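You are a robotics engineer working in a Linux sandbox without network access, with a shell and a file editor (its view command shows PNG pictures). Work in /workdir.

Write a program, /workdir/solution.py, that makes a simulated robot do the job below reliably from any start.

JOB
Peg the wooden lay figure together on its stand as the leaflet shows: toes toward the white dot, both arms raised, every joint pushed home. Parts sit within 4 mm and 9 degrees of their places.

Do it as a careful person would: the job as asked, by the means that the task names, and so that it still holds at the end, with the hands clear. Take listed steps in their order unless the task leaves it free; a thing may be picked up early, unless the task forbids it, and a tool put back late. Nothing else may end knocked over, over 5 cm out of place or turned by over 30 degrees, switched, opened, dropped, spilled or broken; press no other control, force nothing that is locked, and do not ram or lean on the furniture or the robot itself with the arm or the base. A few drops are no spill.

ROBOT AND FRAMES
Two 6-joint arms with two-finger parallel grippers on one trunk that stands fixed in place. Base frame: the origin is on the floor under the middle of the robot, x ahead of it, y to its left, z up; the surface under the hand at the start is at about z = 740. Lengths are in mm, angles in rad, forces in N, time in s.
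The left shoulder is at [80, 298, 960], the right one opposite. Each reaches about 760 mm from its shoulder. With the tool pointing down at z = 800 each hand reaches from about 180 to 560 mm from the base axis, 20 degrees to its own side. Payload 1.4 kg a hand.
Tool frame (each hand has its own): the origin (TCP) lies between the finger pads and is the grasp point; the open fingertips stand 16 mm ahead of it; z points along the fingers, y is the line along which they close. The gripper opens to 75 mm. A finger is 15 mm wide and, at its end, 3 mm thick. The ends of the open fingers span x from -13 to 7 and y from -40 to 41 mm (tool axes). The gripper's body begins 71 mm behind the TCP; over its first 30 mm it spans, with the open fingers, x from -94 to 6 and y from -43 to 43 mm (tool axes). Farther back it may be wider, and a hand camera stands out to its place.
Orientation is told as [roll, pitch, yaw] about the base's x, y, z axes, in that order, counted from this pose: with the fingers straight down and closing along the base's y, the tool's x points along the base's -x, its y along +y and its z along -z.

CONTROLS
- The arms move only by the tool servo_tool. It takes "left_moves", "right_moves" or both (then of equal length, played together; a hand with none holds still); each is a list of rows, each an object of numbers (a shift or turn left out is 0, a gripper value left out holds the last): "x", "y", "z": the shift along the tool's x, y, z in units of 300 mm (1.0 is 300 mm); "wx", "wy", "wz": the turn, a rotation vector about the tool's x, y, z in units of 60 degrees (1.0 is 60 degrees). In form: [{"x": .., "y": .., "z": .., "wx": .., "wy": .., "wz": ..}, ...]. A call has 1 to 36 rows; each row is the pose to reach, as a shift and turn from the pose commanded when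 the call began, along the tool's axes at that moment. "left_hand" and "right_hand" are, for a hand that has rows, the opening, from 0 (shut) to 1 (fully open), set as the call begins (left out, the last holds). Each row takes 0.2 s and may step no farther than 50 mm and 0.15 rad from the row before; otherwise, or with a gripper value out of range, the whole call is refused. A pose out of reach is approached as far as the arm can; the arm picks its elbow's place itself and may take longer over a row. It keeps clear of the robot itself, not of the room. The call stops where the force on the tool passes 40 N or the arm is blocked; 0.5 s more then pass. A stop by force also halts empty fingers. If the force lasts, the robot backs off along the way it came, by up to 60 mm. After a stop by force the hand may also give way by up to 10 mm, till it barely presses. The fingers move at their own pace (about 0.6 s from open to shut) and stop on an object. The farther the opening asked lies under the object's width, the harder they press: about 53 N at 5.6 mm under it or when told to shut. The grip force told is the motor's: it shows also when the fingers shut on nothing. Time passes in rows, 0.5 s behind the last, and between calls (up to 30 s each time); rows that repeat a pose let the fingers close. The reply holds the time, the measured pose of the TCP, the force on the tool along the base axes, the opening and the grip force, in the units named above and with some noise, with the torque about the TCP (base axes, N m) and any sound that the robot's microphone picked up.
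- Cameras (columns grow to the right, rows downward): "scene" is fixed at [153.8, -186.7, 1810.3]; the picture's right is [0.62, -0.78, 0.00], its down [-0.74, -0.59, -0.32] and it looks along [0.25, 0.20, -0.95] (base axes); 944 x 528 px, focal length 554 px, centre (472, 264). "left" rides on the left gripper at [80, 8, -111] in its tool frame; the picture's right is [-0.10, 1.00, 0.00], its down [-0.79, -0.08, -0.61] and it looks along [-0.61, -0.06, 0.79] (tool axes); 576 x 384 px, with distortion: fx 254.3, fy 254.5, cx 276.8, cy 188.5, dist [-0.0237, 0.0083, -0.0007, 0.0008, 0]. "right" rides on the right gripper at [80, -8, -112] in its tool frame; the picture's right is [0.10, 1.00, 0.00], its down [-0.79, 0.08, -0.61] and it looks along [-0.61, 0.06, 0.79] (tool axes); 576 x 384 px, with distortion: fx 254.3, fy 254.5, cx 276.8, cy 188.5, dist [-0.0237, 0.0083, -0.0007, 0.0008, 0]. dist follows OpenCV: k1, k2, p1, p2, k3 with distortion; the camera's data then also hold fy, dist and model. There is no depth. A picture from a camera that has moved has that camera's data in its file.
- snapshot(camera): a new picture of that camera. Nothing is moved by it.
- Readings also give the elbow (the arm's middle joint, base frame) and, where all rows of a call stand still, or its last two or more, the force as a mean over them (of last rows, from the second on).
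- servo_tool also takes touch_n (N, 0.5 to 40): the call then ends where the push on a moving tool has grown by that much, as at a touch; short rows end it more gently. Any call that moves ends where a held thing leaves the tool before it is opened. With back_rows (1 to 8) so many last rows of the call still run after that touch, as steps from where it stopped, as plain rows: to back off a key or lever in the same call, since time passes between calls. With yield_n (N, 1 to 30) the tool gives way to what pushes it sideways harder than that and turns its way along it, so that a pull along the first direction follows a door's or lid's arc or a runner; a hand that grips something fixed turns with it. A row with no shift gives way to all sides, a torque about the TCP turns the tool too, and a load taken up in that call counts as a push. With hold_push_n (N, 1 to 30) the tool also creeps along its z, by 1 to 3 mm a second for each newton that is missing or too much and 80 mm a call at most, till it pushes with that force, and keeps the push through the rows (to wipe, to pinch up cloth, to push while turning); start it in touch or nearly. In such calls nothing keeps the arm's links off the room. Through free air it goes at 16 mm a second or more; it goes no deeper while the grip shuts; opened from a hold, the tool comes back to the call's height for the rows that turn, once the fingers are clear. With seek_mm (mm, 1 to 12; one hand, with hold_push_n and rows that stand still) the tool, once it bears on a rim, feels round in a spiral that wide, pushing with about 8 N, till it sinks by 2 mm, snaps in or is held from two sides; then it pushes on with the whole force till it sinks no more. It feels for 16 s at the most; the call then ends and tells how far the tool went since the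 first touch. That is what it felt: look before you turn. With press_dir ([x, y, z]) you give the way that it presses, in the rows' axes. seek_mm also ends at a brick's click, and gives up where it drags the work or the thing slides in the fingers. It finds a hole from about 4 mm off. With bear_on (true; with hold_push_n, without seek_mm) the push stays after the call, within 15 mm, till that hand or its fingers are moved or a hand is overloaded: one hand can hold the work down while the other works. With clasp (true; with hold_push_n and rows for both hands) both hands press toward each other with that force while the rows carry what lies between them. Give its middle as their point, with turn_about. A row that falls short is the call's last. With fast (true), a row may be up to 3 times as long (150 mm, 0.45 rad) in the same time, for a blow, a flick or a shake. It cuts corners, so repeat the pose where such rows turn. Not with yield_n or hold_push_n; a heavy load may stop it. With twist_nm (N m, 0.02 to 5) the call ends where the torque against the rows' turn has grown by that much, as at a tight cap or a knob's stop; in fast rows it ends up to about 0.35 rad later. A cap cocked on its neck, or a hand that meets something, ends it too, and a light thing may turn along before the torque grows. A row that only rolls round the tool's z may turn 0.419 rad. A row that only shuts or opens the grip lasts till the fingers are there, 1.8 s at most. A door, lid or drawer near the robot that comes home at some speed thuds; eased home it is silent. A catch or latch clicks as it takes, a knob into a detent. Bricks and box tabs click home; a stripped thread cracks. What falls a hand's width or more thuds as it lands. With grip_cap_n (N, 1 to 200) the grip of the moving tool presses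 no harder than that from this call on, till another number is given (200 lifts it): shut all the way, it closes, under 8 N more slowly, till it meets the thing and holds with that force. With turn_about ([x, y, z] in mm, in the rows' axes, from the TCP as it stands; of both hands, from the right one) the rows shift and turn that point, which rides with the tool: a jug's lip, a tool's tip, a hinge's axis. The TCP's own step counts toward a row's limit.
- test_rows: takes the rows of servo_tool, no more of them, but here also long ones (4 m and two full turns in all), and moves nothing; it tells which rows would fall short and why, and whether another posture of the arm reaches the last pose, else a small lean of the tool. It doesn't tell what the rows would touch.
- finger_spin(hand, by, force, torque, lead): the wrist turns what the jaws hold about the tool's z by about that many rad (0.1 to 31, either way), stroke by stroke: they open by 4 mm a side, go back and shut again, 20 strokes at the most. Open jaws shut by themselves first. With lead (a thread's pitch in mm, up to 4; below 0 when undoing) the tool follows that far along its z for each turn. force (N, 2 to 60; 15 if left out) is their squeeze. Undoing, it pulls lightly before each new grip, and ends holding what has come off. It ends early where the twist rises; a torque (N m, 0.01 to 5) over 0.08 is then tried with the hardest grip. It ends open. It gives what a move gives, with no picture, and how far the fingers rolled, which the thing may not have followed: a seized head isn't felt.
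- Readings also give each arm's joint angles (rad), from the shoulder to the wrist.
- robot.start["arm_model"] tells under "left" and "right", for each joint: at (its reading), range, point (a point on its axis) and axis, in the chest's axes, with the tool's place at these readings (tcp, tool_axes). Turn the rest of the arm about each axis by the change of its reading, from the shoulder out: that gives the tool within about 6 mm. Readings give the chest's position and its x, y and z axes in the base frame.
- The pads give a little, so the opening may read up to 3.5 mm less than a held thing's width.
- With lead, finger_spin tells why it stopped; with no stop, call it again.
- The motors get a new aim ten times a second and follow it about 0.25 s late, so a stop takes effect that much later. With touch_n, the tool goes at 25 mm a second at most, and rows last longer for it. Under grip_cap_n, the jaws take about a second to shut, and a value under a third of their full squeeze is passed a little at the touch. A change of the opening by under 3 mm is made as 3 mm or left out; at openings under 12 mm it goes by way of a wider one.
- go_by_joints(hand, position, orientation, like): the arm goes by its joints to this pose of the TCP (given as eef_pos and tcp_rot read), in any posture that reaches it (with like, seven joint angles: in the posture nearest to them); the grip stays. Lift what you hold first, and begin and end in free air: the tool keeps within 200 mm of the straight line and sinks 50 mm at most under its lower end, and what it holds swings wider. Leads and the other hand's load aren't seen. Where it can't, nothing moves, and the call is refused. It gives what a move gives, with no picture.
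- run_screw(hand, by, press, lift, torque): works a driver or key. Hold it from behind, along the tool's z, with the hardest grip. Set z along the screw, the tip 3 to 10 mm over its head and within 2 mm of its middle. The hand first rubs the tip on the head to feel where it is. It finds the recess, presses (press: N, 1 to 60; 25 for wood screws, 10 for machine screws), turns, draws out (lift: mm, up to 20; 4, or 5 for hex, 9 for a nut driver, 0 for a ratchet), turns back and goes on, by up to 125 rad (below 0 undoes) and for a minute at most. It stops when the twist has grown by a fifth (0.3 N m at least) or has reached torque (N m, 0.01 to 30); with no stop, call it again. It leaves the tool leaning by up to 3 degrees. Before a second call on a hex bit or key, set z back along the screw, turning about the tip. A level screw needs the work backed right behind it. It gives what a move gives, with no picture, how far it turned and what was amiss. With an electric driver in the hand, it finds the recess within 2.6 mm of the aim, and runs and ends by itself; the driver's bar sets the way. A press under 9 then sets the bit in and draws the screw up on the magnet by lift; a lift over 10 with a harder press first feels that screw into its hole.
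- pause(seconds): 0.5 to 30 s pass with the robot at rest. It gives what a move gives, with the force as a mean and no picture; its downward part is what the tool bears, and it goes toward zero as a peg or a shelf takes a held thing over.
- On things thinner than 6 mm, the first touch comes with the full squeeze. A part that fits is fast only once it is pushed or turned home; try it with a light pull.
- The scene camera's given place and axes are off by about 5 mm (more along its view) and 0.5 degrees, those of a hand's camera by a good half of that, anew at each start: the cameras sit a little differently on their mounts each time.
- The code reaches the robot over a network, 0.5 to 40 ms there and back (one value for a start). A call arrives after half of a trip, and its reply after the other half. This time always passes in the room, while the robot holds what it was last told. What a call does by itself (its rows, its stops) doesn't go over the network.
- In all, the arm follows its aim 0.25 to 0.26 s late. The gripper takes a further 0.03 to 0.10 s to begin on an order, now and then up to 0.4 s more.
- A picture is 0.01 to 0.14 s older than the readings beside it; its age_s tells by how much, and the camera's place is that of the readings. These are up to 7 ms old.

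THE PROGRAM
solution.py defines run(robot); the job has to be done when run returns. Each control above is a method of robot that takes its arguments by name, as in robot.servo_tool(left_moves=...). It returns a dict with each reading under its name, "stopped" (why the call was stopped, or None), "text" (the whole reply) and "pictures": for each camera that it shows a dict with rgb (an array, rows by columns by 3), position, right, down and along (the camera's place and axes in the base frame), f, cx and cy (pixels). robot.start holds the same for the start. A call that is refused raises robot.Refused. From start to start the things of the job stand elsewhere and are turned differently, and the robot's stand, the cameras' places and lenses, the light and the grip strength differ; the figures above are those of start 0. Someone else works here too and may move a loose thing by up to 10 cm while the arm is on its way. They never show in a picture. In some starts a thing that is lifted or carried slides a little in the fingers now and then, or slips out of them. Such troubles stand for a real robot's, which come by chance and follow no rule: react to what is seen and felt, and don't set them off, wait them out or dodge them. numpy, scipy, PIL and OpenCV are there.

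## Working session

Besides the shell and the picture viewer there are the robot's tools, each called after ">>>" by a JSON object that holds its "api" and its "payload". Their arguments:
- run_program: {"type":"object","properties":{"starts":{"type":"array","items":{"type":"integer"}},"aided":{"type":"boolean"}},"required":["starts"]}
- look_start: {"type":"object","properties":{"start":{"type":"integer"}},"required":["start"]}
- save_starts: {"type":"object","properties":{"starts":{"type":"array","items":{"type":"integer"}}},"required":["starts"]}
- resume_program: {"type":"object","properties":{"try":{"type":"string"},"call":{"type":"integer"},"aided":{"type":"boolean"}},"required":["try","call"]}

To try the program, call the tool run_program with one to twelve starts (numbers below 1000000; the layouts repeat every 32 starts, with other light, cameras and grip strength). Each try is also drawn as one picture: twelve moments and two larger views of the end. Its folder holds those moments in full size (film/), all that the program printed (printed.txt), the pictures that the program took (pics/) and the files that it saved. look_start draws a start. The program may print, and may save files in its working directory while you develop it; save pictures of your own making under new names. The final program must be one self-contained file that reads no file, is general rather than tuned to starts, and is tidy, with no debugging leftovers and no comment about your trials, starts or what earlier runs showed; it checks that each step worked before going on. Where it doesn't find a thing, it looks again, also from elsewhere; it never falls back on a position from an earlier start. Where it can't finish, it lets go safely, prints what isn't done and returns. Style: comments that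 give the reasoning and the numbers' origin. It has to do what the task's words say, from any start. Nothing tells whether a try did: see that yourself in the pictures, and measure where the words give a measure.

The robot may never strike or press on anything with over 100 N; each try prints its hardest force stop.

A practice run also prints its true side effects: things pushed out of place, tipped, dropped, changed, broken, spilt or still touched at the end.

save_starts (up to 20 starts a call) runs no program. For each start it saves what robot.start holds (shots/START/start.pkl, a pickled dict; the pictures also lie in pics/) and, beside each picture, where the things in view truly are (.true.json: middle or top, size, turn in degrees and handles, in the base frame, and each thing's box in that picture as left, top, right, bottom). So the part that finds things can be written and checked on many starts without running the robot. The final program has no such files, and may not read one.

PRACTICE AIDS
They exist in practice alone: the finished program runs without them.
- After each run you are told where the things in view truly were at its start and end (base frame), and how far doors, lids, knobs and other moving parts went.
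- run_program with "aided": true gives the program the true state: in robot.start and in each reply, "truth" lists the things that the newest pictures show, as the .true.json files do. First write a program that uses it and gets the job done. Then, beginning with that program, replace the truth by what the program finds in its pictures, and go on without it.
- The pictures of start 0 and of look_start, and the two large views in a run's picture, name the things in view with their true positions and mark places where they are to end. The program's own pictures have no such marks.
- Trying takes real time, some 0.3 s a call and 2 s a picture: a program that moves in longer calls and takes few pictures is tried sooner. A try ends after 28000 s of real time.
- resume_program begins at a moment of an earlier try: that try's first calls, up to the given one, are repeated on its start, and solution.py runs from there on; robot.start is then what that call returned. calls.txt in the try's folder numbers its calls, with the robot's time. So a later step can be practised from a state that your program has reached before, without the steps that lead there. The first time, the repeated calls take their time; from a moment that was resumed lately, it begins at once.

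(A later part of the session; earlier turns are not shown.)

```bash
cd /workdir && cat src/s6_hand.py
```

```text
# ---------------------------------------------------------------------------------------------
# The arms: their bulk, and moving them despite soft, sticky joints
# ---------------------------------------------------------------------------------------------

def ball_row(a, b, radius, count):
    return np.c_[np.linspace(a, b, count), np.full(count, radius)]


# A finger is a wedge. By its z in the tool frame: how far it reaches toward -x, and its thickness.
WEDGE_Z = (-50, -42, -31, -22, -11, 0, 10, 16)
WEDGE_X = (-94, -66, -52, -44, -34, -24, -15, -8)
WEDGE_THICK = (23.5, 21, 16, 12.5, 8.2, 5.7, 3.8, 3)
# Balls (x, y, z, radius) that cover the links, by joint frame, as seen with the other hand's camera.
LINK_BALLS = {1: ball_row((0, 0, 60), (0, 0, 264), 46, 5),
              2: ball_row((-50, 0, 40), (-60, 0, 245), 42, 6),
              3: np.array([(0, 0, 35, 42), (-48, 0, 68, 44), (-78, 0, 68, 44)]),
              6: np.r_[ball_row((-45, 0, -100), (-45, 0, -185), 32, 4), [(-85, 0, -93, 20)],
                       ball_row((-5, 0, -120), (65, 0, -120), 12, 5)]}
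CAMERA_BALL = np.array([84, 8, -119, 17])
# The plate that both arms stand on, in the base frame, with 10 mm to spare.
TRUNK_LOW, TRUNK_HIGH = np.array([-200, -445, 790]), np.array([178, 445, 880])

# The stand's disc and the ring of blocks that hold it: radius and height.
STAND_TIERS = ((65, 20), (84, 8))
# A run-up that takes each joint through its play and moves the tool by a few mm.
RUN_UP = np.array([.4, .25, .25, .5, .6, .8]) * DEG
SIDEWAYS = np.array([True, False, False, False, True, True])
# N m per rad, as measured by pressing on the mat. The wrist is by far the softest.
STIFFNESS = np.array([380., 400., 330., 12., 12., 12.])
# Roughly how much room each joint sweeps as it turns, and the range of postures that detours go through.
SWEEP = np.array([2, 2, 1.5, 1, 1, .7])
EASY_POSTURES = np.array([(-1.2, -.5, .7, -1., -1.3, -1.9), (1.2, 1.3, 2.3, 1.4, 1.3, 1.9)])


def jaw_distance(p, opening, solid=False):
    """The distance of points, in the tool frame, from the fingers and the gripper's front; with
    solid, the room between the fingers counts as theirs."""
    x, z, out = p[..., 0], p[..., 2], abs(p[..., 1]) - opening / 2
    beyond = np.stack([np.maximum(x - 6.5, 0.75 * (np.interp(z, WEDGE_Z, WEDGE_X) - x)),
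                       np.maximum(-out - 99 * solid, 0.94 * (out - np.interp(z, WEDGE_Z, WEDGE_THICK))),
                       np.maximum(z - 16.5, -60 - z)], -1)
    finger = norm(np.maximum(beyond, 0)) + np.minimum(beyond.max(-1), 0)
    wide = max(45, opening / 2 + 24)
    return np.minimum(finger, box_distance(p, np.array([-96, -wide, -86]), np.array([7, wide, -49])))


@functools.lru_cache(64)
def jaw_points(opening, across=2):
    """Points along the edges of the fingers and the gripper's front; with more across, on the faces too."""
    half, wide = opening / 2, max(45, opening / 2 + 24)
    points = [(x, s * (half + y), z) for z, back, thick in zip(WEDGE_Z, WEDGE_X, WEDGE_THICK)
              for x in np.linspace(6.5, back, across) for y in (0, thick) for s in (1, -1) if y or z > -20]
    return np.array(points + list(itertools.product((-96, -45, 7), (-wide, 0, wide), (-49, -86))), float)


@functools.cache
def jaw_shape(opening, whole):
    """The gripper as it hides things in pictures: its fingers and front, or the whole of it."""
    points = jaw_points(opening)
    pieces = [points[(points[:, 1] * s > 0) & (points[:, 2] > -45)] for s in (1, -1)]
    pieces.append(points[points[:, 2] < -45])
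    if whole:
        pieces += [block((-80, -34, -215), (-10, 34, -86)), block((-10, -25, -138), (102, 25, -100))]
    return Shape('gripper', 0, [], *[Piece(corners, OTHER) for corners in pieces])


def subdivide(path, step, swing):
    """The joint path with points between, at most step mm and swing rad apart at the tool."""
    path = np.asarray(path)
    out = [path[:1]]
    for a, b in zip(path[:-1], path[1:]):
        tools = forward(np.linspace(a, b, 9))
        moves = gap(tools[:-1], tools[1:])
        size = max(8 * norm(moves[:, :3]).max() / step, 8 * norm(moves[:, 3:]).max() * DEG / swing,
                   abs(b - a).max() / (1.3 * swing))
        out.append(np.linspace(a, b, int(np.ceil(max(size, 1))) + 1)[1:])
    return np.concatenate(out)


class Hand:
    """One arm. It is moved by true joint angles, which become rows for the robot's own kinematics."""

    def __init__(self, robot, name):
        self.robot, self.name, self.side = robot, name, SIDE[name]
        self.cal = Calibration(self.side)
        first_joint = robot.start['arm_model'][name]['point'][0]
        self.base = shift(*np.round(robot.start['chest position']) + [first_joint[0], first_joint[1], 0])
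        self.command = self.told_pose(robot.start)
        self.reading = np.r_[backward(inv(self.base) @ self.command), np.zeros(6)]
        # How far each joint stops short of its command, going down and going up; learnt while moving.
        self.friction = np.tile(np.array([.2, .25, .25, .6, .55, .6]) * DEG, (2, 1))
        self.astray, self.lens = False, View(robot.start['pictures'][name])
        # The part in the fingers, and its pose in the tool frame.
        self.held = self.hold = None
        # What pictures have shown the calibration to miss in this posture, in the tool frame.
        self.drift = np.eye(4)
        # The tool pose that the hand is making for, and those at which something has gone wrong.
        self.aim, self.failed = None, []
        self.note(robot.start)

    def told_pose(self, reply):
        M = shift(*reply[self.name + '_eef_pos'])
        M[:3, :3] = Rotation.from_euler('xyz', reply[self.name + '_tcp_rot']).as_matrix() @ np.diag([-1, 1, -1])
        return M

    def leaned(self, reading, q):
        """The reading after the motors have gone to q: they cross their play before the links follow."""
        return np.r_[q, np.clip(reading[6:] + (q - reading[:6]) / self.cal.play, -1, 1)]

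    def note(self, reply):
        a, s = reply[self.name + '_joint angles'], -self.side
        q = np.array([s * a[0], a[1], a[3], a[4], s * (a[5] - np.pi / 2), s * a[6]])
        by_pose = backward(inv(self.base) @ self.told_pose(reply))
        self.reading = self.leaned(self.reading, (q + by_pose) / 2 if abs(q - by_pose).max() < 0.005 else q)
        self.angles = list(a)
        self.width = reply[self.name + '_grip_width']
        self.squeeze = reply[self.name + '_finger_force']
        self.force = np.array(reply[self.name + '_force'], float)

    @property
    def joints(self):
        return self.cal.joints(self.reading)

    @property
    def pose(self):
        return self.cal.tool(self.joints) @ self.drift

    @property
    def load(self):
        """The held part as balls in the tool frame."""
        return np.zeros((0, 4)) if self.held is None else moved_balls(self.hold, self.held.shape.balls)

    @property
    def from_base(self):
        return self.cal.root @ inv(self.base)

    def look(self, picture=None):
        """A new picture, placed by the calibration. Its camera data are the finest reading there is."""
        view = View(picture or self.robot.snapshot(camera=self.name)['pictures'][self.name])
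        self.reading = self.leaned(self.reading, backward(inv(self.base) @ view.told @ inv(nominal_mount(self.side))))
        view.hand, view.reading, view.opening = self, self.reading, self.width
        self.cal.place(view)
        return view

    def adopt(self, view):
        """Takes the pose of the newest picture for the true one."""
        self.drift = inv(self.cal.tool(self.joints)) @ view.pose @ inv(self.cal.mount)

    def balls(self, joints):
        frames = link_frames(joints)
        balls = [(frames[k], b) for k, b in LINK_BALLS.items()] + [(frames[6], CAMERA_BALL[None] * [1, self.side, 1, 1])]
        return (np.concatenate([carry(self.cal.root @ F, b[:, :3]) for F, b in balls], -2),
                np.concatenate([b[:, 3] for _, b in balls]))

    def bulk(self, joints=None):
        """The whole arm and its load as balls, for the other arm to keep away from."""
        joints = self.joints if joints is None else joints
        centres, radii = self.balls(joints)
        jaws = jaw_points(self.width)
        at_tool = np.r_[np.c_[jaws, np.full(len(jaws), 8.)], self.load]
        return np.r_[np.c_[centres, radii], moved_balls(self.cal.tool(joints), at_tool)]

    def skid(self, point):
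        """How far (mm) a point of the tool slips sideways for each mm that an obstacle holds it up."""
        J = self.cal.root[:3, :3] @ jacobian(self.joints, carry(inv(self.cal.root), point))[:3]
        give = J / STIFFNESS @ J[2]
        return give[:2] / give[2]

    def send(self, commands, opening=None):
        """Plays motor angles, one set to a row; returns the last reply."""
        options = {} if opening is None else {self.name + '_hand': float(np.clip(opening / 75, 0, 1))}
        commands = subdivide(np.r_[backward(inv(self.base) @ self.command)[None], commands], 48, 0.145)[1:]
        poses = self.base @ forward(commands)
        for first in range(0, len(poses), 36):
            batch = poses[first:first + 36]
            rows = [dict(zip(('x', 'y', 'z', 'wx', 'wy', 'wz'), map(float, v)))
                    for v in gap(self.command, batch) / [300, 300, 300, 60, 60, 60]]
            reply = self.robot.servo_tool(**{self.name + '_moves': rows}, **options)
            self.command = self.told_pose(reply) if 'pose is now the measured' in reply['text'] else batch[-1]
            if 'out of reach' in reply['text'] and not reply['stopped']:
                self.command, self.astray = self.told_pose(reply), True
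                reply['stopped'] = 'out of reach'
            if reply['stopped']:
                break
        return reply

    def anchor(self):
        """Rows count from the commanded pose, which is not told after a row fell short. This sets it."""
        self.astray = False
        angles = Rotation.from_matrix(self.command[:3, :3] @ np.diag([-1, 1, -1])).as_euler('xyz')
        try:
            self.note(self.robot.go_by_joints(hand=self.name, position=self.command[:3, 3].tolist(),
                                              orientation=angles.tolist(), like=self.angles))
        except self.robot.Refused:
            self.astray = True

    def plan_motors(self, path):
        """For each step of a path: the command that overcomes friction and play, and the reading to come."""
        reading, joints, commands = self.reading, self.joints, []
        for goal, bend in zip(path, self.cal.bend(path)):
            way = np.clip((goal - joints) / (0.04 * DEG), -1, 1)
            lean = reading[6:] + abs(way) * (np.sign(way) - reading[6:])
            reading, joints = np.r_[goal - bend + self.cal.play * lean, lean], goal
            commands.append(reading[:6] + way * np.where(way > 0, self.friction[1], self.friction[0]))
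        return np.array(commands), reading, way

    def follow(self, rows, opening=None, learn=0.2):
        """Goes through true joint angles, one set to a row, and comes to rest at the last."""
        commands, expected, way = self.plan_motors(rows)
        reply = self.send(np.r_[commands, commands[-1:]], opening)
        if not reply['stopped']:
            self.reading = expected
        self.note(reply)
        if self.held is not None and self.width < 2:
            raise Slipped(f'the {self.held.shape.name} has left the {self.name} hand')
        if reply['stopped']:
            raise Trouble(f'the {self.name} arm {reply["stopped"]}')
        short = (expected[:6] - self.reading[:6]) * way
        if abs(short).max() < DEG:
            self.friction += learn * short * np.array([way < -0.9, way > 0.9])

    def line(self, goal, spacing):
        """The joint path along the straight line to a tool pose."""
        start = self.pose
        way = gap(start, goal)
        count = int(np.ceil(max(norm(way[:3]) / spacing, norm(way[3:]) / 4, 1)))
        path = self.cal.solve(start @ motion(way * np.linspace(0, 1, count + 1)[1:, None]) @ inv(self.drift))
        if slack(path).min() < -0.05:
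            raise NoWay(f'the {self.name} arm does not reach')
        return path

    def move(self, goal, spacing=12.):
        self.follow(self.line(goal, spacing))

    def creep(self, goal, way):
        """A short move in free air that ends with each joint going the given way. Play and friction
        then act alike each time, so what a picture has told of the arm's error goes on holding."""
        joints = self.line(goal, np.inf)[-1]
        self.follow(joints - np.outer([1, 1, 0.4, 0], way * RUN_UP), learn=0.4)

    def slide(self, goal, spacing=2.5):
        """A slow move along a peg. The joints that set the tool sideways don't turn back across
        their play for the sake of a fraction of a millimetre."""
        path, joints = self.line(goal, spacing), self.joints
        held_back = SIDEWAYS & ((path[-1] - joints) * self.reading[6:] < 0) & (abs(path[-1] - joints) < RUN_UP / 2)
        self.follow(np.where(held_back, joints, path), learn=0)

    def set_opening(self, opening):
        """Moves the fingers alone: a row that stands still lasts until they are there."""
        reply = self.send(backward(inv(self.base) @ self.command)[None], opening)
        self.note(reply)


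class Space:
    """What one arm has to keep clear of: balls, the table, the mat, the leaflet and the trunk."""

    def __init__(self, hand, balls, leaflet):
        self.hand, self.balls = hand, balls
        self.boxes = [(np.eye(4), np.array([-900, -900, -100]), np.array([900, 900, TABLE_Z])),
                      (np.eye(4), np.r_[MAT_LOW, -100], np.r_[MAT_HIGH, 0]),
                      (inv(hand.from_base), TRUNK_LOW, TRUNK_HIGH),
                      leaflet]

    def clearance(self, joints, opening, load=None, solid=True, walls=True):
        """The least distance (mm) for each posture. The load is balls in the tool frame.

        The calibration is poorer away from the fingers, so the links count as 4 mm nearer."""
        hand = self.hand
        least = np.empty(len(joints))
        for first in range(0, len(joints), 400):
            some = joints[first:first + 400]
            tools = hand.cal.tool(some)
            centres, radii = hand.balls(some)
            radii = radii + 4
            # The upper arm's five balls stand on the trunk.
            points, sizes = np.concatenate([centres[:, 5:], carry(tools, jaw_points(opening))], 1), radii[5:]
            sizes = np.r_[sizes, np.zeros(points.shape[1] - len(sizes))]
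            if load is not None:
                held = carry(tools, load[:, :3])
                centres, radii = np.concatenate([centres, held], 1), np.r_[radii, load[:, 3]]
                points, sizes = np.concatenate([points, held], 1), np.r_[sizes, load[:, 3]]
            found = [np.full(len(some), 100.)]
            if walls:
                found += [(box_distance(carry(M, points), low, high) - sizes).min(1) for M, low, high in self.boxes]
                found += [(np.maximum(norm(points[..., :2]) - radius, points[..., 2] - top) - sizes).min(1)
                          for radius, top in STAND_TIERS]
            near = cKDTree(points.reshape(-1, 3)[::2]).query(self.balls[:, :3])[0] - self.balls[:, 3]
            balls = self.balls[(near < 110) | (self.balls[:, 2] > 150)]
            if len(balls):
                found.append((jaw_distance(carry(inv(tools), balls[:, :3]), opening, solid) - balls[:, 3]).min(1))
                square = (centres ** 2).sum(-1)[..., None] + (balls[:, :3] ** 2).sum(-1) - 2 * centres @ balls[:, :3].T
                found.append((np.sqrt(np.maximum(square, 0)) - radii[:, None] - balls[:, 3]).min((1, 2)))
            least[first:first + 400] = np.min(found, 0)
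        return least

    def free(self, path, opening, load, margin):
        """Whether a joint path keeps the margin; near its ends it may be as tight as they are."""
        path = subdivide(path, 7, 0.04)
        if self.clearance(path[3::6], opening, load).min(initial=0) < -15:
            return False
        room = self.clearance(path, opening, load)
        steps = np.arange(len(path))
        allowed = np.minimum(margin, np.minimum(room[0] - 0.7 + 0.8 * steps, room[-1] - 0.7 + 0.8 * steps[::-1]))
        return (room >= allowed).all()

    def route(self, start, goal, opening, load, margin):
        """A joint path between two postures: straight if that is free, else the shortest detour found."""
        if self.free([start, goal], opening, load, margin):
            return np.array([start, goal])
        cal, random = self.hand.cal, np.random.default_rng(0)

        def retreats(joints):
            """Postures near an end: higher up, drawn back along the fingers, and so on."""
            tool = cal.tool(joints)
            moves = np.r_[[UP * d for d in (40, 90, 150)], [-tool[:3, 2] * d for d in (50, 110)],
                          random.normal(0, 50, (30, 3)) + 30 * UP - 40 * tool[:3, 2]]
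            options = cal.solve(placed(np.tile(tool, (len(moves), 1, 1)), tool[:3, 3] + moves))
            options = options[slack(options) > 0.03]
            options = (q for q in options[self.clearance(options, opening, load) > margin + 4]
                       if self.free([joints, q], opening, load, margin))
            return [joints] + list(itertools.islice(options, 7))

        folded = [None] + [np.array([q1, -0.2, 1.9, 0.9, 0, (start[5] + goal[5]) / 2])
                           for q1 in ((start[0] + goal[0]) / 2, start[0], goal[0], 0.3 * self.hand.side)]
        paths = [np.array([q for q in (start, a, via, b, goal) if q is not None])
                 for a, via, b in itertools.product(retreats(start), folded, retreats(goal))]
        paths.sort(key=lambda path: norm(np.diff(path, axis=0) * SWEEP).sum())
        for path in paths[1:]:
            path = path[np.r_[True, abs(np.diff(path, axis=0)).max(1) > 0]]
            if self.clearance((path[1:] + path[:-1]) / 2, opening, load).min() > 0 and \
                    self.free(path, opening, load, margin):
                return path
        return None

    def wander(self, start, goal, opening, load, margin):
        """For a way out of a pocket: grows a tree of free postures from each end until the two meet."""
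        random = np.random.default_rng(0)
        trees = [[(self.clearance(q[None], opening, load)[0], [q])] for q in (start, goal)]
        for k in range(160):
            ends = [np.array([path[-1] for _, path in tree]) for tree in trees]
            tree, nodes = trees[k % 2], ends[k % 2]
            aims = np.r_[random.uniform(*EASY_POSTURES, (10, 6)), random.choice(ends[1 - k % 2], 5),
                         random.choice(nodes, 15) + random.normal(0, .3, (15, 6))]
            near = cdist(aims * SWEEP, nodes * SWEEP).argmin(1)
            steps = 0.3 * unit((aims - nodes[near]) * SWEEP) / SWEEP
            ways = nodes[near, None] + steps[:, None] * np.linspace(0, 1, 9)[1:, None]
            rooms = self.clearance(ways.reshape(-1, 6), opening, load).reshape(len(ways), -1)
            for (room, path), q, along in zip([tree[i] for i in near], ways[:, -1], rooms):
                if along.min() > min(margin, room - 0.5) and slack(q) > 0.03 and norm(link_frames(q)[5][:2, 3]) > 130:
                    tree.append((along[-1], path + [q]))
            i, j = np.unravel_index(cdist(*[q * SWEEP for q in ends]).argmin(), [len(q) for q in ends])
            if self.free([ends[0][i], ends[1][j]], opening, load, margin):
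                rest, path = trees[0][i][1][1:] + trees[1][j][1][::-1], [start]
                while rest:
                    n = next((n for n in range(len(rest))[:0:-1] if self.free([path[-1], rest[n]], opening, load, margin)), 0)
                    path, rest = path + [rest[n]], rest[n + 1:]
        return None

    def paced(self, path, opening, load):
        """Rows along a route. The arm trails its rows and so cuts corners: it goes slowly where there
        is little room, and each corner gets a row of its own."""
        rows = []
        for leg in zip(path[:-1], path[1:]):
            fine = subdivide(leg, 4, 0.0125)
            pace = np.clip(self.clearance(fine, opening, load) / 4.5, 3, 10)
            times = np.r_[0, np.cumsum(1 / pace[1:])]
            shares = np.interp(np.linspace(0, times[-1], int(times[-1]) + 2)[1:], times, np.linspace(0, 1, len(fine)))
            rows += list(leg[0] + np.outer(np.r_[shares, 1], leg[1] - leg[0]))
        return np.array(rows[:-1])
```

```bash
cd /workdir && cat src/s7_plan.py
```

```text
# ---------------------------------------------------------------------------------------------
# Choosing a grasp that serves where a part is and where it has to go
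# ---------------------------------------------------------------------------------------------

HEADINGS = np.arange(24) * 15 * DEG
PITCHES = np.arange(-60, 151, 7.5) * DEG
# Where a part's grip lies on the pads (x and z in the tool frame), and what that costs: low parts
# need the very tip, which holds less well.
PADS = ((-4, 4, 0.), (0, 9, 0.8), (2, 12, 2.5))
# The open fingers are this much wider than the part; the narrow one is for the figure and tight places.
WIDE, NARROW = 20., 11.
# How far the tool stands back before and after a grasp, and how far a part is first lifted.
BACK, LIFT = 55., 34.
# What it costs to put a part down and take it again, and to pass it to the other hand.
STOPOVER, HANDOVER = 4., 7.

# Grasps by variant and heading: tool poses in the part's frame, each variant's width, and costs.
Grasps = collections.namedtuple('Grasps', 'tools widths costs')
# One stretch of a part's way: the hand takes it by the grasp and brings it to the pose. In a handover
# that pose is in the air, and the relay is the other hand's stretch from there.
Leg = collections.namedtuple('Leg', 'cost hand grasp width opening pose relay', defaults=[None] * 6)
NO_WAY = Leg(np.inf)


@functools.cache
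def grasps(shape):
    """The fingers have to close on the grip alone: what stands out farther should be 3 mm from them."""
    found, skin = [], np.concatenate([piece.skin() for piece in shape.pieces])
    for (point, closing, width, rank), (x, z, cost), pitch in itertools.product(shape.grips, PADS, PITCHES):
        G = shift(*point if np.ndim(point) else point * UP) @ tool_axes(HEADINGS, pitch) @ shift(-x, 0, -z)
        some = np.ones(len(G), bool) if closing is None else abs(G[:, :3, 1] @ closing) > 0.99
        local, room = carry(inv(G[some]), skin), np.full(len(G), -1.)
        out = (abs(local[..., 1]) > width / 2 + 1.2) | (local[..., 2] < -35)
        distance = np.full(out.shape, 3.)
        distance[out] = jaw_distance(local[out], width, True)
        room[some] = distance.min(1, initial=3)
        if room.max() > 1:
            found.append((G, width, np.where(room > 1, cost + rank + 3 - room, np.inf)))
    return Grasps(*map(np.array, zip(*found)))


def with_extra(shape, tools, widths, costs):
    """The shape's grasps and some more. The headings of these are the turns that leave the part alike."""
    alike = np.where(abs(wrap(HEADINGS, shape.period or HEADINGS[1])) < 1e-6, 0, np.inf)
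    extra = turn(2, HEADINGS) @ np.reshape(tools, (-1, 1, 4, 4)), widths, np.add.outer(costs, alike)
    return Grasps(*map(np.concatenate, zip(grasps(shape), extra)))


def backed(tools, distance):
    """The tool drawn back from a part, halfway between upward and along the fingers."""
    return placed(tools, tools[..., :3, 3] + distance * unit(UP - tools[..., :3, 2]))


class Station:
    """What each grasp of a part costs one hand at one pose. Reach is worked out for all of them at
    once, clearance only for those that come into question."""

    def __init__(self, space, body, choice, on_figure=False):
        self.space, self.hand, self.body, self.on_figure = space, space.hand, body, on_figure
        self.grasps, self.widths = choice.tools, choice.widths
        self.cost, self.checked = np.full(choice.costs.shape, np.inf), np.zeros(choice.costs.shape, bool)
        self.openings = np.zeros(choice.costs.shape)
        usable = np.isfinite(choice.costs) & (self.grasps[..., :3, 2] @ body.pose[2, :3] < 0.4)
        lowest = carry(body.pose @ self.grasps[usable], [CAMERA_BALL[:3], (6.5, 0, 16), (-8, 0, 16), (-96, 0, -49)])
        usable[usable] = (lowest[..., 2] - ground(lowest) > [CAMERA_BALL[3] + 4, 1.5, 1.5, 2]).all(-1)
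        tools, cost = body.pose @ self.grasps[usable], choice.costs[usable] / 2
        room = slack(self.hand.cal.solve(tools))
        # The fingers should close level, and on the figure the camera should look in under the part.
        cost = cost + 8 * np.maximum(abs(tools[:, 2, 1]) - 0.1, 0)
        if on_figure:
            cost = cost + 9 * np.maximum(-(tools[:, 2, :3] @ self.hand.cal.mount[:3, 2]) - 0.2, 0)
            # The wrist should keep to its own side of the way by which the other camera comes to watch.
            seat, side = body.pose[:3, 3], self.hand.side
            way = unit((carry(self.hand.from_base, (60, -300 * side, 0)) - seat)[:2])
            cost = cost + 0.1 * np.maximum(70 - side * (carry(tools, [(0, 0, -170)])[:, 0] - seat)[:, :2] @ [way[1], -way[0]], 0)
        # What has failed is tried again only if nothing much different serves, and three times at most.
        failures = sum(np.exp(-(norm(tools[:, :3, 3] - failed[:3, 3]) / 30) ** 2 -
                              ((tools[:, :3, :3] - failed[:3, :3]) ** 2).sum((1, 2)) / 0.3) for failed in self.hand.failed)
        self.cost[usable] = np.where((room > 0.04) & (failures < 2.5), cost + 6 * np.maximum(0.3 - room, 0) + 7 * failures, np.inf)

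    def tightness(self, tools, opening):
        """The cost of tight places on the way to these grasps and up from them."""
        way = np.stack([backed(tools, d) for d in (0, 12, 28, BACK)] +
                       [shift(z=z) @ tools for z in (14, 26 if self.on_figure else LIFT)], 1)
        joints, own = self.hand.cal.solve(way), self.body.balls
        room = self.space.clearance(joints.reshape(-1, 6), opening, solid=False).reshape(len(tools), -1).min(1)
        room = np.minimum(room, self.space.clearance(joints[:, 3], opening))
        local = carry(inv(way[:, :4]), own[:, :3])
        by_itself = np.minimum((jaw_distance(local, opening) - own[:, 3]).min((1, 2)),
                               (jaw_distance(local[:, 3], opening, True) - own[:, 3]).min(1) - 3)
        fine = (room > 1.5) & (by_itself > 1) & (slack(joints).min(1) > 0.01)
        return np.where(fine, 0.04 * np.maximum(10 - room, 0) ** 2, np.inf)

    def check(self, variants, headings):
        fresh = np.zeros_like(self.checked)
        fresh[variants, headings] = True
        fresh &= ~self.checked & np.isfinite(self.cost)
        self.checked |= fresh
        for width in np.unique(self.widths[fresh.any(1)]):
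            some = fresh & (self.widths == width)[:, None]
            openings = np.minimum(width + np.array([NARROW] if self.on_figure else [WIDE, NARROW]), 75)
            tools = self.body.pose @ self.grasps[some]
            costs = np.array([self.tightness(tools, opening) + 1.5 * k for k, opening in enumerate(openings)])
            self.cost[some] += costs.min(0)
            self.openings[some] = openings[costs.argmin(0)]

    def best(self, count, noise=0.):
        """The variants and headings of the cheapest grasps; with noise they are more varied."""
        noise = noise * np.random.default_rng(0).random(self.cost.shape)
        while True:
            order = np.argsort(self.cost + noise, axis=None)[:count + 50]
            variants, headings = np.unravel_index(order[np.isfinite(self.cost.flat[order])], self.cost.shape)
            if self.checked[variants[:count], headings[:count]].all():
                return variants[:count], headings[:count]
            self.check(variants, headings)


def match(source, goal, thorough):
    """The cheapest grasp for both stations: its cost, its variant and its heading at each. Unless it
    is thorough, the cost is a lower bound."""
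    alike = max(round(source.body.shape.period / HEADINGS[1]), 1)
    while True:
        at_goal = goal.cost.reshape(len(goal.cost), -1, alike)
        total = source.cost + np.tile(at_goal.min(1), 24 // alike)
        best = np.argsort(total, axis=None)[:50] if thorough else total.argmin()[None]
        k, a = np.unravel_index(best[np.isfinite(total.flat[best])], total.shape)
        if not len(k):
            return None
        b = at_goal[k, :, a % alike].argmin(1) * alike + a % alike
        if not thorough or source.checked[k[0], a[0]] and goal.checked[k[0], b[0]]:
            return total[k[0], a[0]], k[0], a[0], b[0]
        source.check(k, a)
        goal.check(k, b)


def meeting(spaces, tools, openings):
    """A pose in the air at which both arms reach their grasps of one part, or None."""
    places = carry(spaces[0].hand.from_base, grid((320, 400), (-110, 0, 110), (910, 1000)))
    poses = np.tile(np.eye(4), (len(places), 250, 1, 1))
    poses[..., :3, :3], poses[..., :3, 3] = Rotation.random(250, 0).as_matrix(), places[:, None]
    poses = poses.reshape(-1, 4, 4)
    joints = [space.hand.cal.solve(poses[:, None] @ tool @ np.array([shift(), shift(z=-BACK)]))
              for space, tool in zip(spaces, tools)]
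    room = np.minimum(*[slack(q).min(1) for q in joints])
    for k in np.argsort(-room)[:15]:
        if room[k] > 0.15 and all(space.clearance(q[k], opening).min() > 25
                                  for space, q, opening in zip(spaces, joints, openings)):
            (a, a_radii), (b, b_radii) = (space.hand.balls(q[k, 0]) for space, q in zip(spaces, joints))
            if (cdist(a, b) - a_radii[:, None] - b_radii).min() > 25:
                return poses[k]
    return None


def free_spots(balls, radius):
    """Up to seven places on the mat, well apart, with room for a part of that radius."""
    spots = grid(np.arange(-180, 61, 15.), np.arange(-300, 301, 15.))
    apart = cdist(spots, balls[:, :2]) - balls[:, 3]
    # The low pins only have to clear the part itself; the gripper passes over them.
    room = np.where(balls[:, 2] + balls[:, 3] < 9, np.where(apart > radius + 4, np.inf, 0), apart).min(1)
    room = np.minimum(room, norm(spots) - STAND_TIERS[1][0])
    worth = np.where(room > radius + 12, np.minimum(room, 90) - 0.06 * abs(spots[:, 1]), -np.inf)
    found = []
    while len(found) < 7 and worth.max() > -np.inf:
        found.append(spots[worth.argmax()])
        worth[norm(spots - found[-1]) < 75] = -np.inf
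    return found


class Planner:
    """Finds how one part gets to its seat: straight, from hand to hand, or by way of places where it
    is put down and gripped anew."""

    def __init__(self, spaces, part, seats):
        self.spaces, self.part, self.seats = spaces, part, seats
        self.holder = next((space.hand for space in spaces if space.hand.held is part), None)
        self.choice, self.stations, self.legs, self.falls = grasps(part.shape), {}, {}, {}
        if self.holder:
            self.choice = with_extra(part.shape, [inv(self.holder.hold)], [self.holder.width + 1.5], [0.])
        elif self.ease() > 3:
            self.choice, self.stations = self.slanted_grasps(), {}

    def station(self, space, body):
        if (space, body) not in self.stations:
            station = self.stations[space, body] = Station(space, body, self.choice, body in self.seats)
            if self.holder and body is self.part:
                station.cost[:], station.checked[:] = np.inf, True
                station.cost[-1, 0] = 0 if space.hand is self.holder else np.inf
            elif self.holder and body not in self.seats and space.hand is not self.holder:
                station.cost[-1] = np.inf
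        return self.stations[space, body]

    def ease(self):
        """What the cheapest way of taking the part costs."""
        stations = [self.station(space, self.part) for space in self.spaces]
        return min(station.cost[station.best(1)].min(initial=np.inf) for station in stations)

    def slanted_grasps(self):
        """In an awkward place a part may only be had with the pads a few degrees off its sides."""
        tools, widths, costs = self.choice
        there, random = self.part.pose @ tools, np.random.default_rng(0)
        variants, headings = np.nonzero(np.isfinite(costs) & (there[..., 2, 2] < -0.3) & (abs(there[..., 2, 1]) < 0.6))
        drawn = random.integers(len(variants), size=6000)
        variants, headings = variants[drawn], headings[drawn]
        slant, tip = random.uniform(-1, 1, (len(drawn), 6)) * [1.5, 0, 1.5, 10, 5, 10], shift(z=10)
        tools = tools[variants, headings] @ tip @ motion(slant) @ inv(tip)
        costs = costs[variants, headings] + 2 + norm(slant[:, [3, 5]]) / 3
        choice = Grasps(tools[:, None], widths[variants], costs[:, None])
        good = np.concatenate([Station(space, self.part, choice).best(8)[0] for space in self.spaces])
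        return with_extra(self.part.shape, tools[good], choice.widths[good], costs[good])

    def leg(self, source, goal, thorough):
        key = source, goal, thorough
        if key not in self.legs:
            self.legs[key] = Leg(0) if self.falls.get(source) is goal else self.best_leg(*key)
        return self.legs[key]

    def best_leg(self, source, goal, thorough):
        best = NO_WAY
        for space in self.spaces:
            here, there = self.station(space, source), self.station(space, goal)
            cost, variant, a, b = match(here, there, thorough) or (np.inf,) * 4
            if cost < best.cost:
                grasp = self.choice.tools[variant, a]
                best = Leg(cost, space.hand, grasp, self.choice.widths[variant], here.openings[variant, a],
                           goal.pose @ self.choice.tools[variant, b] @ inv(grasp))
        for spaces in (self.spaces, self.spaces[::-1]) if goal in self.seats else ():
            here, there = self.station(spaces[0], source), self.station(spaces[1], goal)
            bound = here.cost.min() + there.cost.min() + HANDOVER
            if bound < best.cost:
                best = min(best, self.handover(spaces, here, there) if thorough else Leg(bound), key=lambda leg: leg.cost)
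        return best

    def handover(self, spaces, here, there):
        """The cheapest pair of grasps that leave each other room, also while one hand draws back."""
        shape, (k, a), (m, b) = self.part.shape, here.best(50, 5), there.best(60, 4)
        if not len(k) or not len(m):
            return NO_WAY
        turns = [angle for angle in HEADINGS[::3] if abs(wrap(angle, shape.period or HEADINGS[1])) < 1e-6]
        m, b, turns = np.repeat(m, len(turns)), np.repeat(b, len(turns)), np.tile(turns, len(m))
        tools = self.choice.tools[k, a], turn(2, turns) @ self.choice.tools[m, b]
        widths = self.choice.widths[k], self.choice.widths[m]
        costs = here.cost[k, a][:, None] + there.cost[m, b] + HANDOVER
        tries = 0
        for i, j in zip(*np.unravel_index(np.argsort(costs, axis=None)[:4000], costs.shape)):
            pair, openings = (tools[0][i], tools[1][j]), np.minimum([widths[0][i], widths[1][j]], 75 - NARROW) + NARROW
            if all(jaw_distance(carry(inv(pair[s]) @ pair[1 - s] @ shift(z=-back), jaw_points(openings[1 - s], 4)),
                                openings[s], True).min() > 4 for back in (0, 20, BACK) for s in (0, 1)):
                pose, tries = meeting(spaces, pair, openings), tries + 1
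                if pose is not None:
                    return Leg(costs[i, j], here.hand, pair[0], widths[0][i], here.openings[k[i], a[i]], pose,
                               Leg(0, there.hand, pair[1], widths[1][j], openings[1], there.body.pose @ turn(2, -turns[j])))
                if tries > 30:
                    break
        return NO_WAY

    def cheapest(self, chains, best=(np.inf, None)):
        """The cost of the cheapest chain of poses, and that chain."""
        def cost(chain, thorough):
            total = STOPOVER * (len(chain) - 2)
            for source, goal in zip(chain[:-1], chain[1:]):
                total += self.leg(source, goal, thorough).cost if total < best[0] else np.inf
            return total

        for bound, chain in sorted(((cost(chain, False), chain) for chain in chains), key=lambda c: c[0])[:40]:
            if bound >= best[0] - 1:
                break
            best = min(best, (cost(chain, True), chain), key=lambda c: c[0])
        return best

    def stopovers(self):
        """For some free spots on the mat, the poses in which the part could be put down there."""
        shape = self.part.shape
        return [[Body(shape, shift(*spot) @ turn(2, yaw) @ rest)
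                 for rest in (shape.rests if self.part.tilt > 0.7 else shape.rests[:1])
                 for yaw in HEADINGS[::2] if yaw < max(shape.period, 0.2) - 0.1 or rest[2, 2] < 0.9]
                for spot in free_spots(self.spaces[0].balls, shape.radius)]

    def direct(self, seats=None):
        return self.cheapest([(self.part, seat) for seat in seats or self.seats])

    def indirect(self, best=(np.inf, None)):
        best = self.cheapest([(self.part, a, seat) for place in self.stopovers for a in place for seat in self.seats], best)
        if best[0] == np.inf:
            best = self.cheapest([(self.part, a, b, seat) for place in self.stopovers
                                  for a, b in itertools.permutations(place, 2) for seat in self.seats])
        if best[0] == np.inf:
            # A far seat takes level fingers, which the mat leaves no room for unless the part lies. So it
            # is let go 20 degrees short of that, and sinks onto its side.
            shape = self.part.shape
            for place, yaw, rest in itertools.product(self.stopovers, HEADINGS[::2], shape.rests[1:]):
                spot, short = shift(*place[0].centre[:2]) @ turn(2, yaw), turn(1, -20 * DEG) @ rest
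                self.falls[Body(shape, spot @ shift(z=-carry(short, shape.corners)[:, 2].min()) @ short)] = Body(shape, spot @ rest)
            best = self.cheapest([(self.part, a, b, seat) for a, b in self.falls.items() for seat in self.seats])
        return best

    def aside(self):
        """Any way of putting the part down on a free spot."""
        return self.cheapest([(self.part, a) for place in self.stopovers for a in place])
```

```bash
cd /workdir && cat src/s8_bench.py
```

```text
# ---------------------------------------------------------------------------------------------
# The bench: what stands where, and getting the arms and their cameras about among it
# ---------------------------------------------------------------------------------------------

# What the survey looks at with the left hand (the right one mirrors it): the place on the mat, the
# distance, and the turn from the arm's own direction and the dip of the line of sight in degrees.
SURVEY = (((-125, 300), 300, 0, 80), ((-125, 260), 300, 45, 58), ((35, 300), 310, 30, 60),
          ((135, 280), 310, -17, 55), ((105, 120), 310, 30, 50), ((-25, 100), 300, -30, 62),
          ((-135, 80), 300, -17, 82), ((-95, 170), 290, -45, 48), ((5, 220), 330, 0, 36))
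# The pegs sit loosely, so a part on the figure may be found this far (mm, degrees) from its last place.
WOBBLE = np.array([.8, .8, .4, 1, 1, 1.5])
# The same for a loose part that is seen again, and for a part as the fingers close on it.
AT_REST, IN_GRIP = np.array([2, 2, 1, 2, 2, 4.]), np.array([1.5, 1.5, 1.5, 4, 4, 5])
PIN_BALLS = np.c_[PINS, np.full(len(PINS), 4.)]
# While a part is not accounted for, anything up to a thigh's height may stand anywhere.
ANYWHERE = np.c_[grid(np.arange(-260, 260, 80), np.arange(-440, 441, 80), [0]), np.full(84, 90.)]


def sight(hand, target, distance, heading, dip, below=19 * DEG):
    """Tool poses whose camera sees the target below the fingers, where they hide nothing."""
    heading, dip, distance = np.broadcast_arrays(heading, dip, distance)
    tools = tool_axes(heading, 52.3 * DEG - dip + below)
    way = np.stack([np.cos(heading) * np.cos(dip), np.sin(heading) * np.cos(dip), -np.sin(dip)], -1)
    return placed(tools, target - distance[..., None] * way - tools[..., :3, :3] @ hand.cal.mount[:3, 3])


def heading_to(hand, point):
    out = point - hand.cal.root[:3, 3]
    return np.arctan2(out[1], out[0])


class Bench:
    def __init__(self, robot):
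        self.robot = robot
        self.hands = [Hand(robot, name) for name in SIDE]
        self.stand = Body(STAND, turn(2, -np.pi / 2), (2, 2, .2, .2, .2, 5))
        self.loose, self.seated, self.yielding = [], {}, False
        self.leaflet = leaflet_box(LEAFLET, 15, 110)
        # Where parts were last seen that have since been moved or dropped.
        self.last_seen = []
        # Once a part has fallen, it may lie on the stand or lean on something.
        self.spilt = False

    def other(self, hand):
        return self.hands[hand is self.hands[0]]

    @property
    def figure(self):
        return [self.stand] + list(self.seated.values())

    @property
    def missing(self):
        """The shapes of the parts that are neither loose in a known place, nor held, nor seated."""
        known = self.loose + list(self.seated.values()) + [hand.held for hand in self.hands if hand.held]
        return list((collections.Counter(step[0] for step in STEPS) -
                     collections.Counter(body.shape for body in known)).elements())

    def space(self, hand, without=(), alone=False):
        """The room for one arm; alone leaves out the other arm, which can be sent away."""
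        balls = [body.balls for body in self.figure + self.loose if body not in without] + [PIN_BALLS]
        if self.missing and hand.held is None:
            balls.append(ANYWHERE)
        if not alone:
            balls.append(self.other(hand).bulk() + [0, 0, 0, 12])
        return Space(hand, np.concatenate(balls), self.leaflet)

    def look(self, hand, picture=None, learn=True):
        """A picture, placed by the arm's calibration and the pins in it, from which the calibration
        learns. Without learn it is placed by how far the arm has moved since the last one."""
        view, cal, other = hand.look(picture), hand.cal, self.other(hand)
        if hand.width > 74 and len(cal.mount_fits) < 7:
            cal.learn_mount(view)
            cal.place(view)
        view.evidence = match_pins(view, 6 if len(cal.evidence) < 2 else 4) if learn else None
        if view.evidence:
            cal.learn(view.reading, view.evidence)
            cal.place(view)
            apply_evidence(view, view.evidence)
        if learn:
            hand.adopt(view)
        view.pose = hand.pose @ cal.mount
        view.own_jaws = [Body(jaw_shape(round(hand.width), False), inv(cal.mount))]
        view.other_jaws = [Body(jaw_shape(round(other.width), True), other.pose)]
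        cover(view, [])
        return view

    def make_room(self, hand, tools):
        """Sends the other arm away if it stands where this one is about to work."""
        other = self.other(hand)
        near = Space(hand, other.bulk(), self.leaflet)
        if other.held is None and near.clearance(hand.cal.solve(np.array(tools)), 75, walls=False).min() < 30:
            self.park(other)

    def travel(self, hand, joints, opening=None):
        """Takes the arm through free air to a posture. The other arm yields if it is in the way."""
        if hand.astray:
            hand.anchor()
        other, width = self.other(hand), max(hand.width, opening or 0)
        for method, margin in ((Space.route, 16), (Space.route, 16), (Space.route, 10), (Space.wander, 9), (Space.route, 5)):
            space = self.space(hand)
            path = method(space, hand.joints, joints, width, hand.load, margin)
            if path is not None:
                hand.drift = np.eye(4)
                return hand.follow(space.paced(path, width, hand.load), opening)
            if other.held is None and not self.yielding:
                self.yielding = True
                with contextlib.suppress(NoWay):
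                    self.park(other)
                self.yielding = False
        raise NoWay(f'the {hand.name} arm finds no free way')

    def parking(self, hand):
        return hand.cal.solve(hand.from_base @ placed(tool_axes(0.35 * hand.side, 0.2), (255, 390 * hand.side, 1000)))

    def park(self, hand):
        if abs(hand.joints - self.parking(hand)).max() > 0.1:
            self.travel(hand, self.parking(hand))

    def find_board(self, hand):
        """Looks from high up, going by the robot's own frame, until two pictures have shown the pins."""
        views = [self.look(hand, self.robot.start['pictures'][hand.name])]
        for place, heading, pitch in (((330, 230, 1010), -.1, .2), ((380, 150, 1020), -.3, .3),
                                      ((300, 330, 1000), .1, .2), ((270, 130, 1000), -.4, 0),
                                      ((400, 260, 1010), 0, .1), ((260, 240, 990), -.2, 0)):
            if len(hand.cal.evidence) >= 2:
                break
            tool = placed(tool_axes(heading * hand.side, pitch), np.array(place) * [1, hand.side, 1])
            hand.follow(subdivide([hand.joints, backward(inv(hand.base) @ tool)], 38, 0.11)[1:])
            views.append(self.look(hand))
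        if len(hand.cal.evidence) < 2:
            raise Trouble(f'the {hand.name} camera does not find the board')
        hand.follow(subdivide([hand.joints, self.parking(hand)], 38, 0.11)[1:])
        return views

    def survey(self, hand, sense=1):
        """Pictures of one half of the table from many sides; with sense -1, from other sides."""
        views = []
        self.park(self.other(hand))
        for place, distance, swing, dip in SURVEY:
            target = np.array([place[0], place[1] * hand.side, 0.])
            share, change = grid([1, .7, .4, 0], [0, 8, -8, 16, -16]).T
            heading = heading_to(hand, target) + share * swing * sense * hand.side * DEG
            joints = hand.cal.solve(sight(hand, target, distance, heading, (dip + change) * DEG))
            fine = (slack(joints) > 0.06) & (self.space(hand).clearance(joints, 75) > 15)
            if fine.any():
                with contextlib.suppress(NoWay):
                    self.travel(hand, joints[fine.argmax()], 75)
                    views.append(self.look(hand))
        return views

    def inspect(self, point, count, distances=(220, 260, 300), dips=(30, 42, 55, 68, 80)):
        """Pictures of one place, each from as near as may be and from a new side."""
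        options, views = [], []
        for hand in self.hands:
            swing, dip, distance = grid(np.arange(-75, 76, 15), dips, distances).T
            tools = sight(hand, point, distance, heading_to(hand, point) + swing * DEG, dip * DEG)
            joints, space = hand.cal.solve(tools), self.space(hand, alone=True)
            fine = slack(joints) > 0.08
            fine[fine] = space.clearance(joints[fine], 75) > 16
            things = np.concatenate([body.balls for body in self.figure + self.loose])
            things = things[norm(things[:, :3] - point) > 60]
            for q, tool in zip(joints[fine], tools[fine]):
                eye = (tool @ hand.cal.mount)[:3, 3]
                if (cdist(np.linspace(point, eye, 25), things[:, :3]) > things[:, 3] + 6).all():
                    options.append((hand, q, tool, unit(eye - point), norm(eye - point)))

        def worth(option):
            hand, joints, _, side, distance = option
            novelty = min([norm(side - unit(view.pose[:3, 3] - point)) for view in views] + [0.9])
            return novelty / distance / (1 + 0.1 * norm(joints - hand.joints))

        for _ in range(count + 3):
            if options and len(views) < count:
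                hand, joints, tool, *_ = options.pop(np.argmax([worth(option) for option in options]))
                with contextlib.suppress(NoWay):
                    self.make_room(hand, [tool])
                    self.travel(hand, joints, 75)
                    views.append(self.look(hand))
        return views

    def open_spots(self, views):
        """The likely spots, without those on the leaflet and on the stand's blocks, which look like parts."""
        spots, (frame, low, high) = likely_spots(views), self.leaflet
        out = norm(spots[:, :2])
        free = (out > STAND_TIERS[1][0] + 2) | (out < 56) & self.spilt
        return spots[free & (box_distance(carry(frame, spots + 15 * UP), low, high) > 4)]

    def recount(self, views):
        """Strikes off the loose parts that the pictures no longer show where they were."""
        for part in list(self.loose):
            seen = Body(part.shape, part.pose, AT_REST)
            near = nearest_views(views, part.centre, 4)
            if len(near) > 1:
                refit(seen, near, [body for body in self.figure + self.loose if body is not part])
                if seen.points > 50 and seen.support < 0.4:
                    self.loose.remove(part)
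                    self.last_seen.append(part.centre)

    def take_stock(self, views):
        """Finds missing parts in the pictures. Most stand upright and are plain to see; what may be
        one of the others is looked at again from new sides before it counts."""
        self.recount(views)
        spots = self.open_spots(views)
        self.loose += find_parts(self.missing, views, self.figure + self.loose, spots, False, 0.72)[0]
        if not self.missing:
            return
        looked = []
        for guess in find_parts(self.missing, views, self.figure + self.loose, spots, True, 1)[1]:
            if guess.shape in self.missing and guess.support > 0.42 and len(looked) < 8 and \
                    all(norm(guess.centre - place) > 25 for place in looked):
                looked.append(guess.centre)
                close = self.inspect(guess.centre, 3)
                around = guess.centre + grid(*[np.arange(-15, 16, 3)] * 2, [0])
                around[:, 2] = ground(around)
                close += nearest_views(views, guess.centre, 2)
                best = find_parts(self.missing, close, self.figure + self.loose, around, True, 1)[1][:1]
                self.loose += [body for body in best if body.support > 0.58]

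    def search(self):
        """Looks for missing parts: first around where they were last seen, then over the whole table."""
        while self.missing and self.last_seen:
            place = self.last_seen.pop()
            self.take_stock(self.inspect(np.r_[place[:2], 10], 4, (300, 340), (45, 60, 75)))
        for sense in (1, -1):
            if self.missing:
                self.take_stock([view for hand in self.hands for view in self.survey(hand, sense)])
        self.last_seen = []
        if self.missing:
            raise Trouble('not to be found: ' + ', '.join(shape.name for shape in self.missing))

    def get_bearings(self):
        """Calibrates both arms on the board and finds the leaflet, the stand and the parts."""
        views = [view for hand in self.hands for view in self.find_board(hand)]
        views += [view for hand in self.hands for view in self.survey(hand)]
        for view in views:
            view.hand.cal.place(view)
            if view.evidence:
                apply_evidence(view, view.evidence)
        self.leaflet = leaflet_box(find_leaflet(views))
        fit([self.stand], views)
        self.stand.spread = np.array([.5, .5, .2, .2, .2, 1])
        self.take_stock(views)
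```

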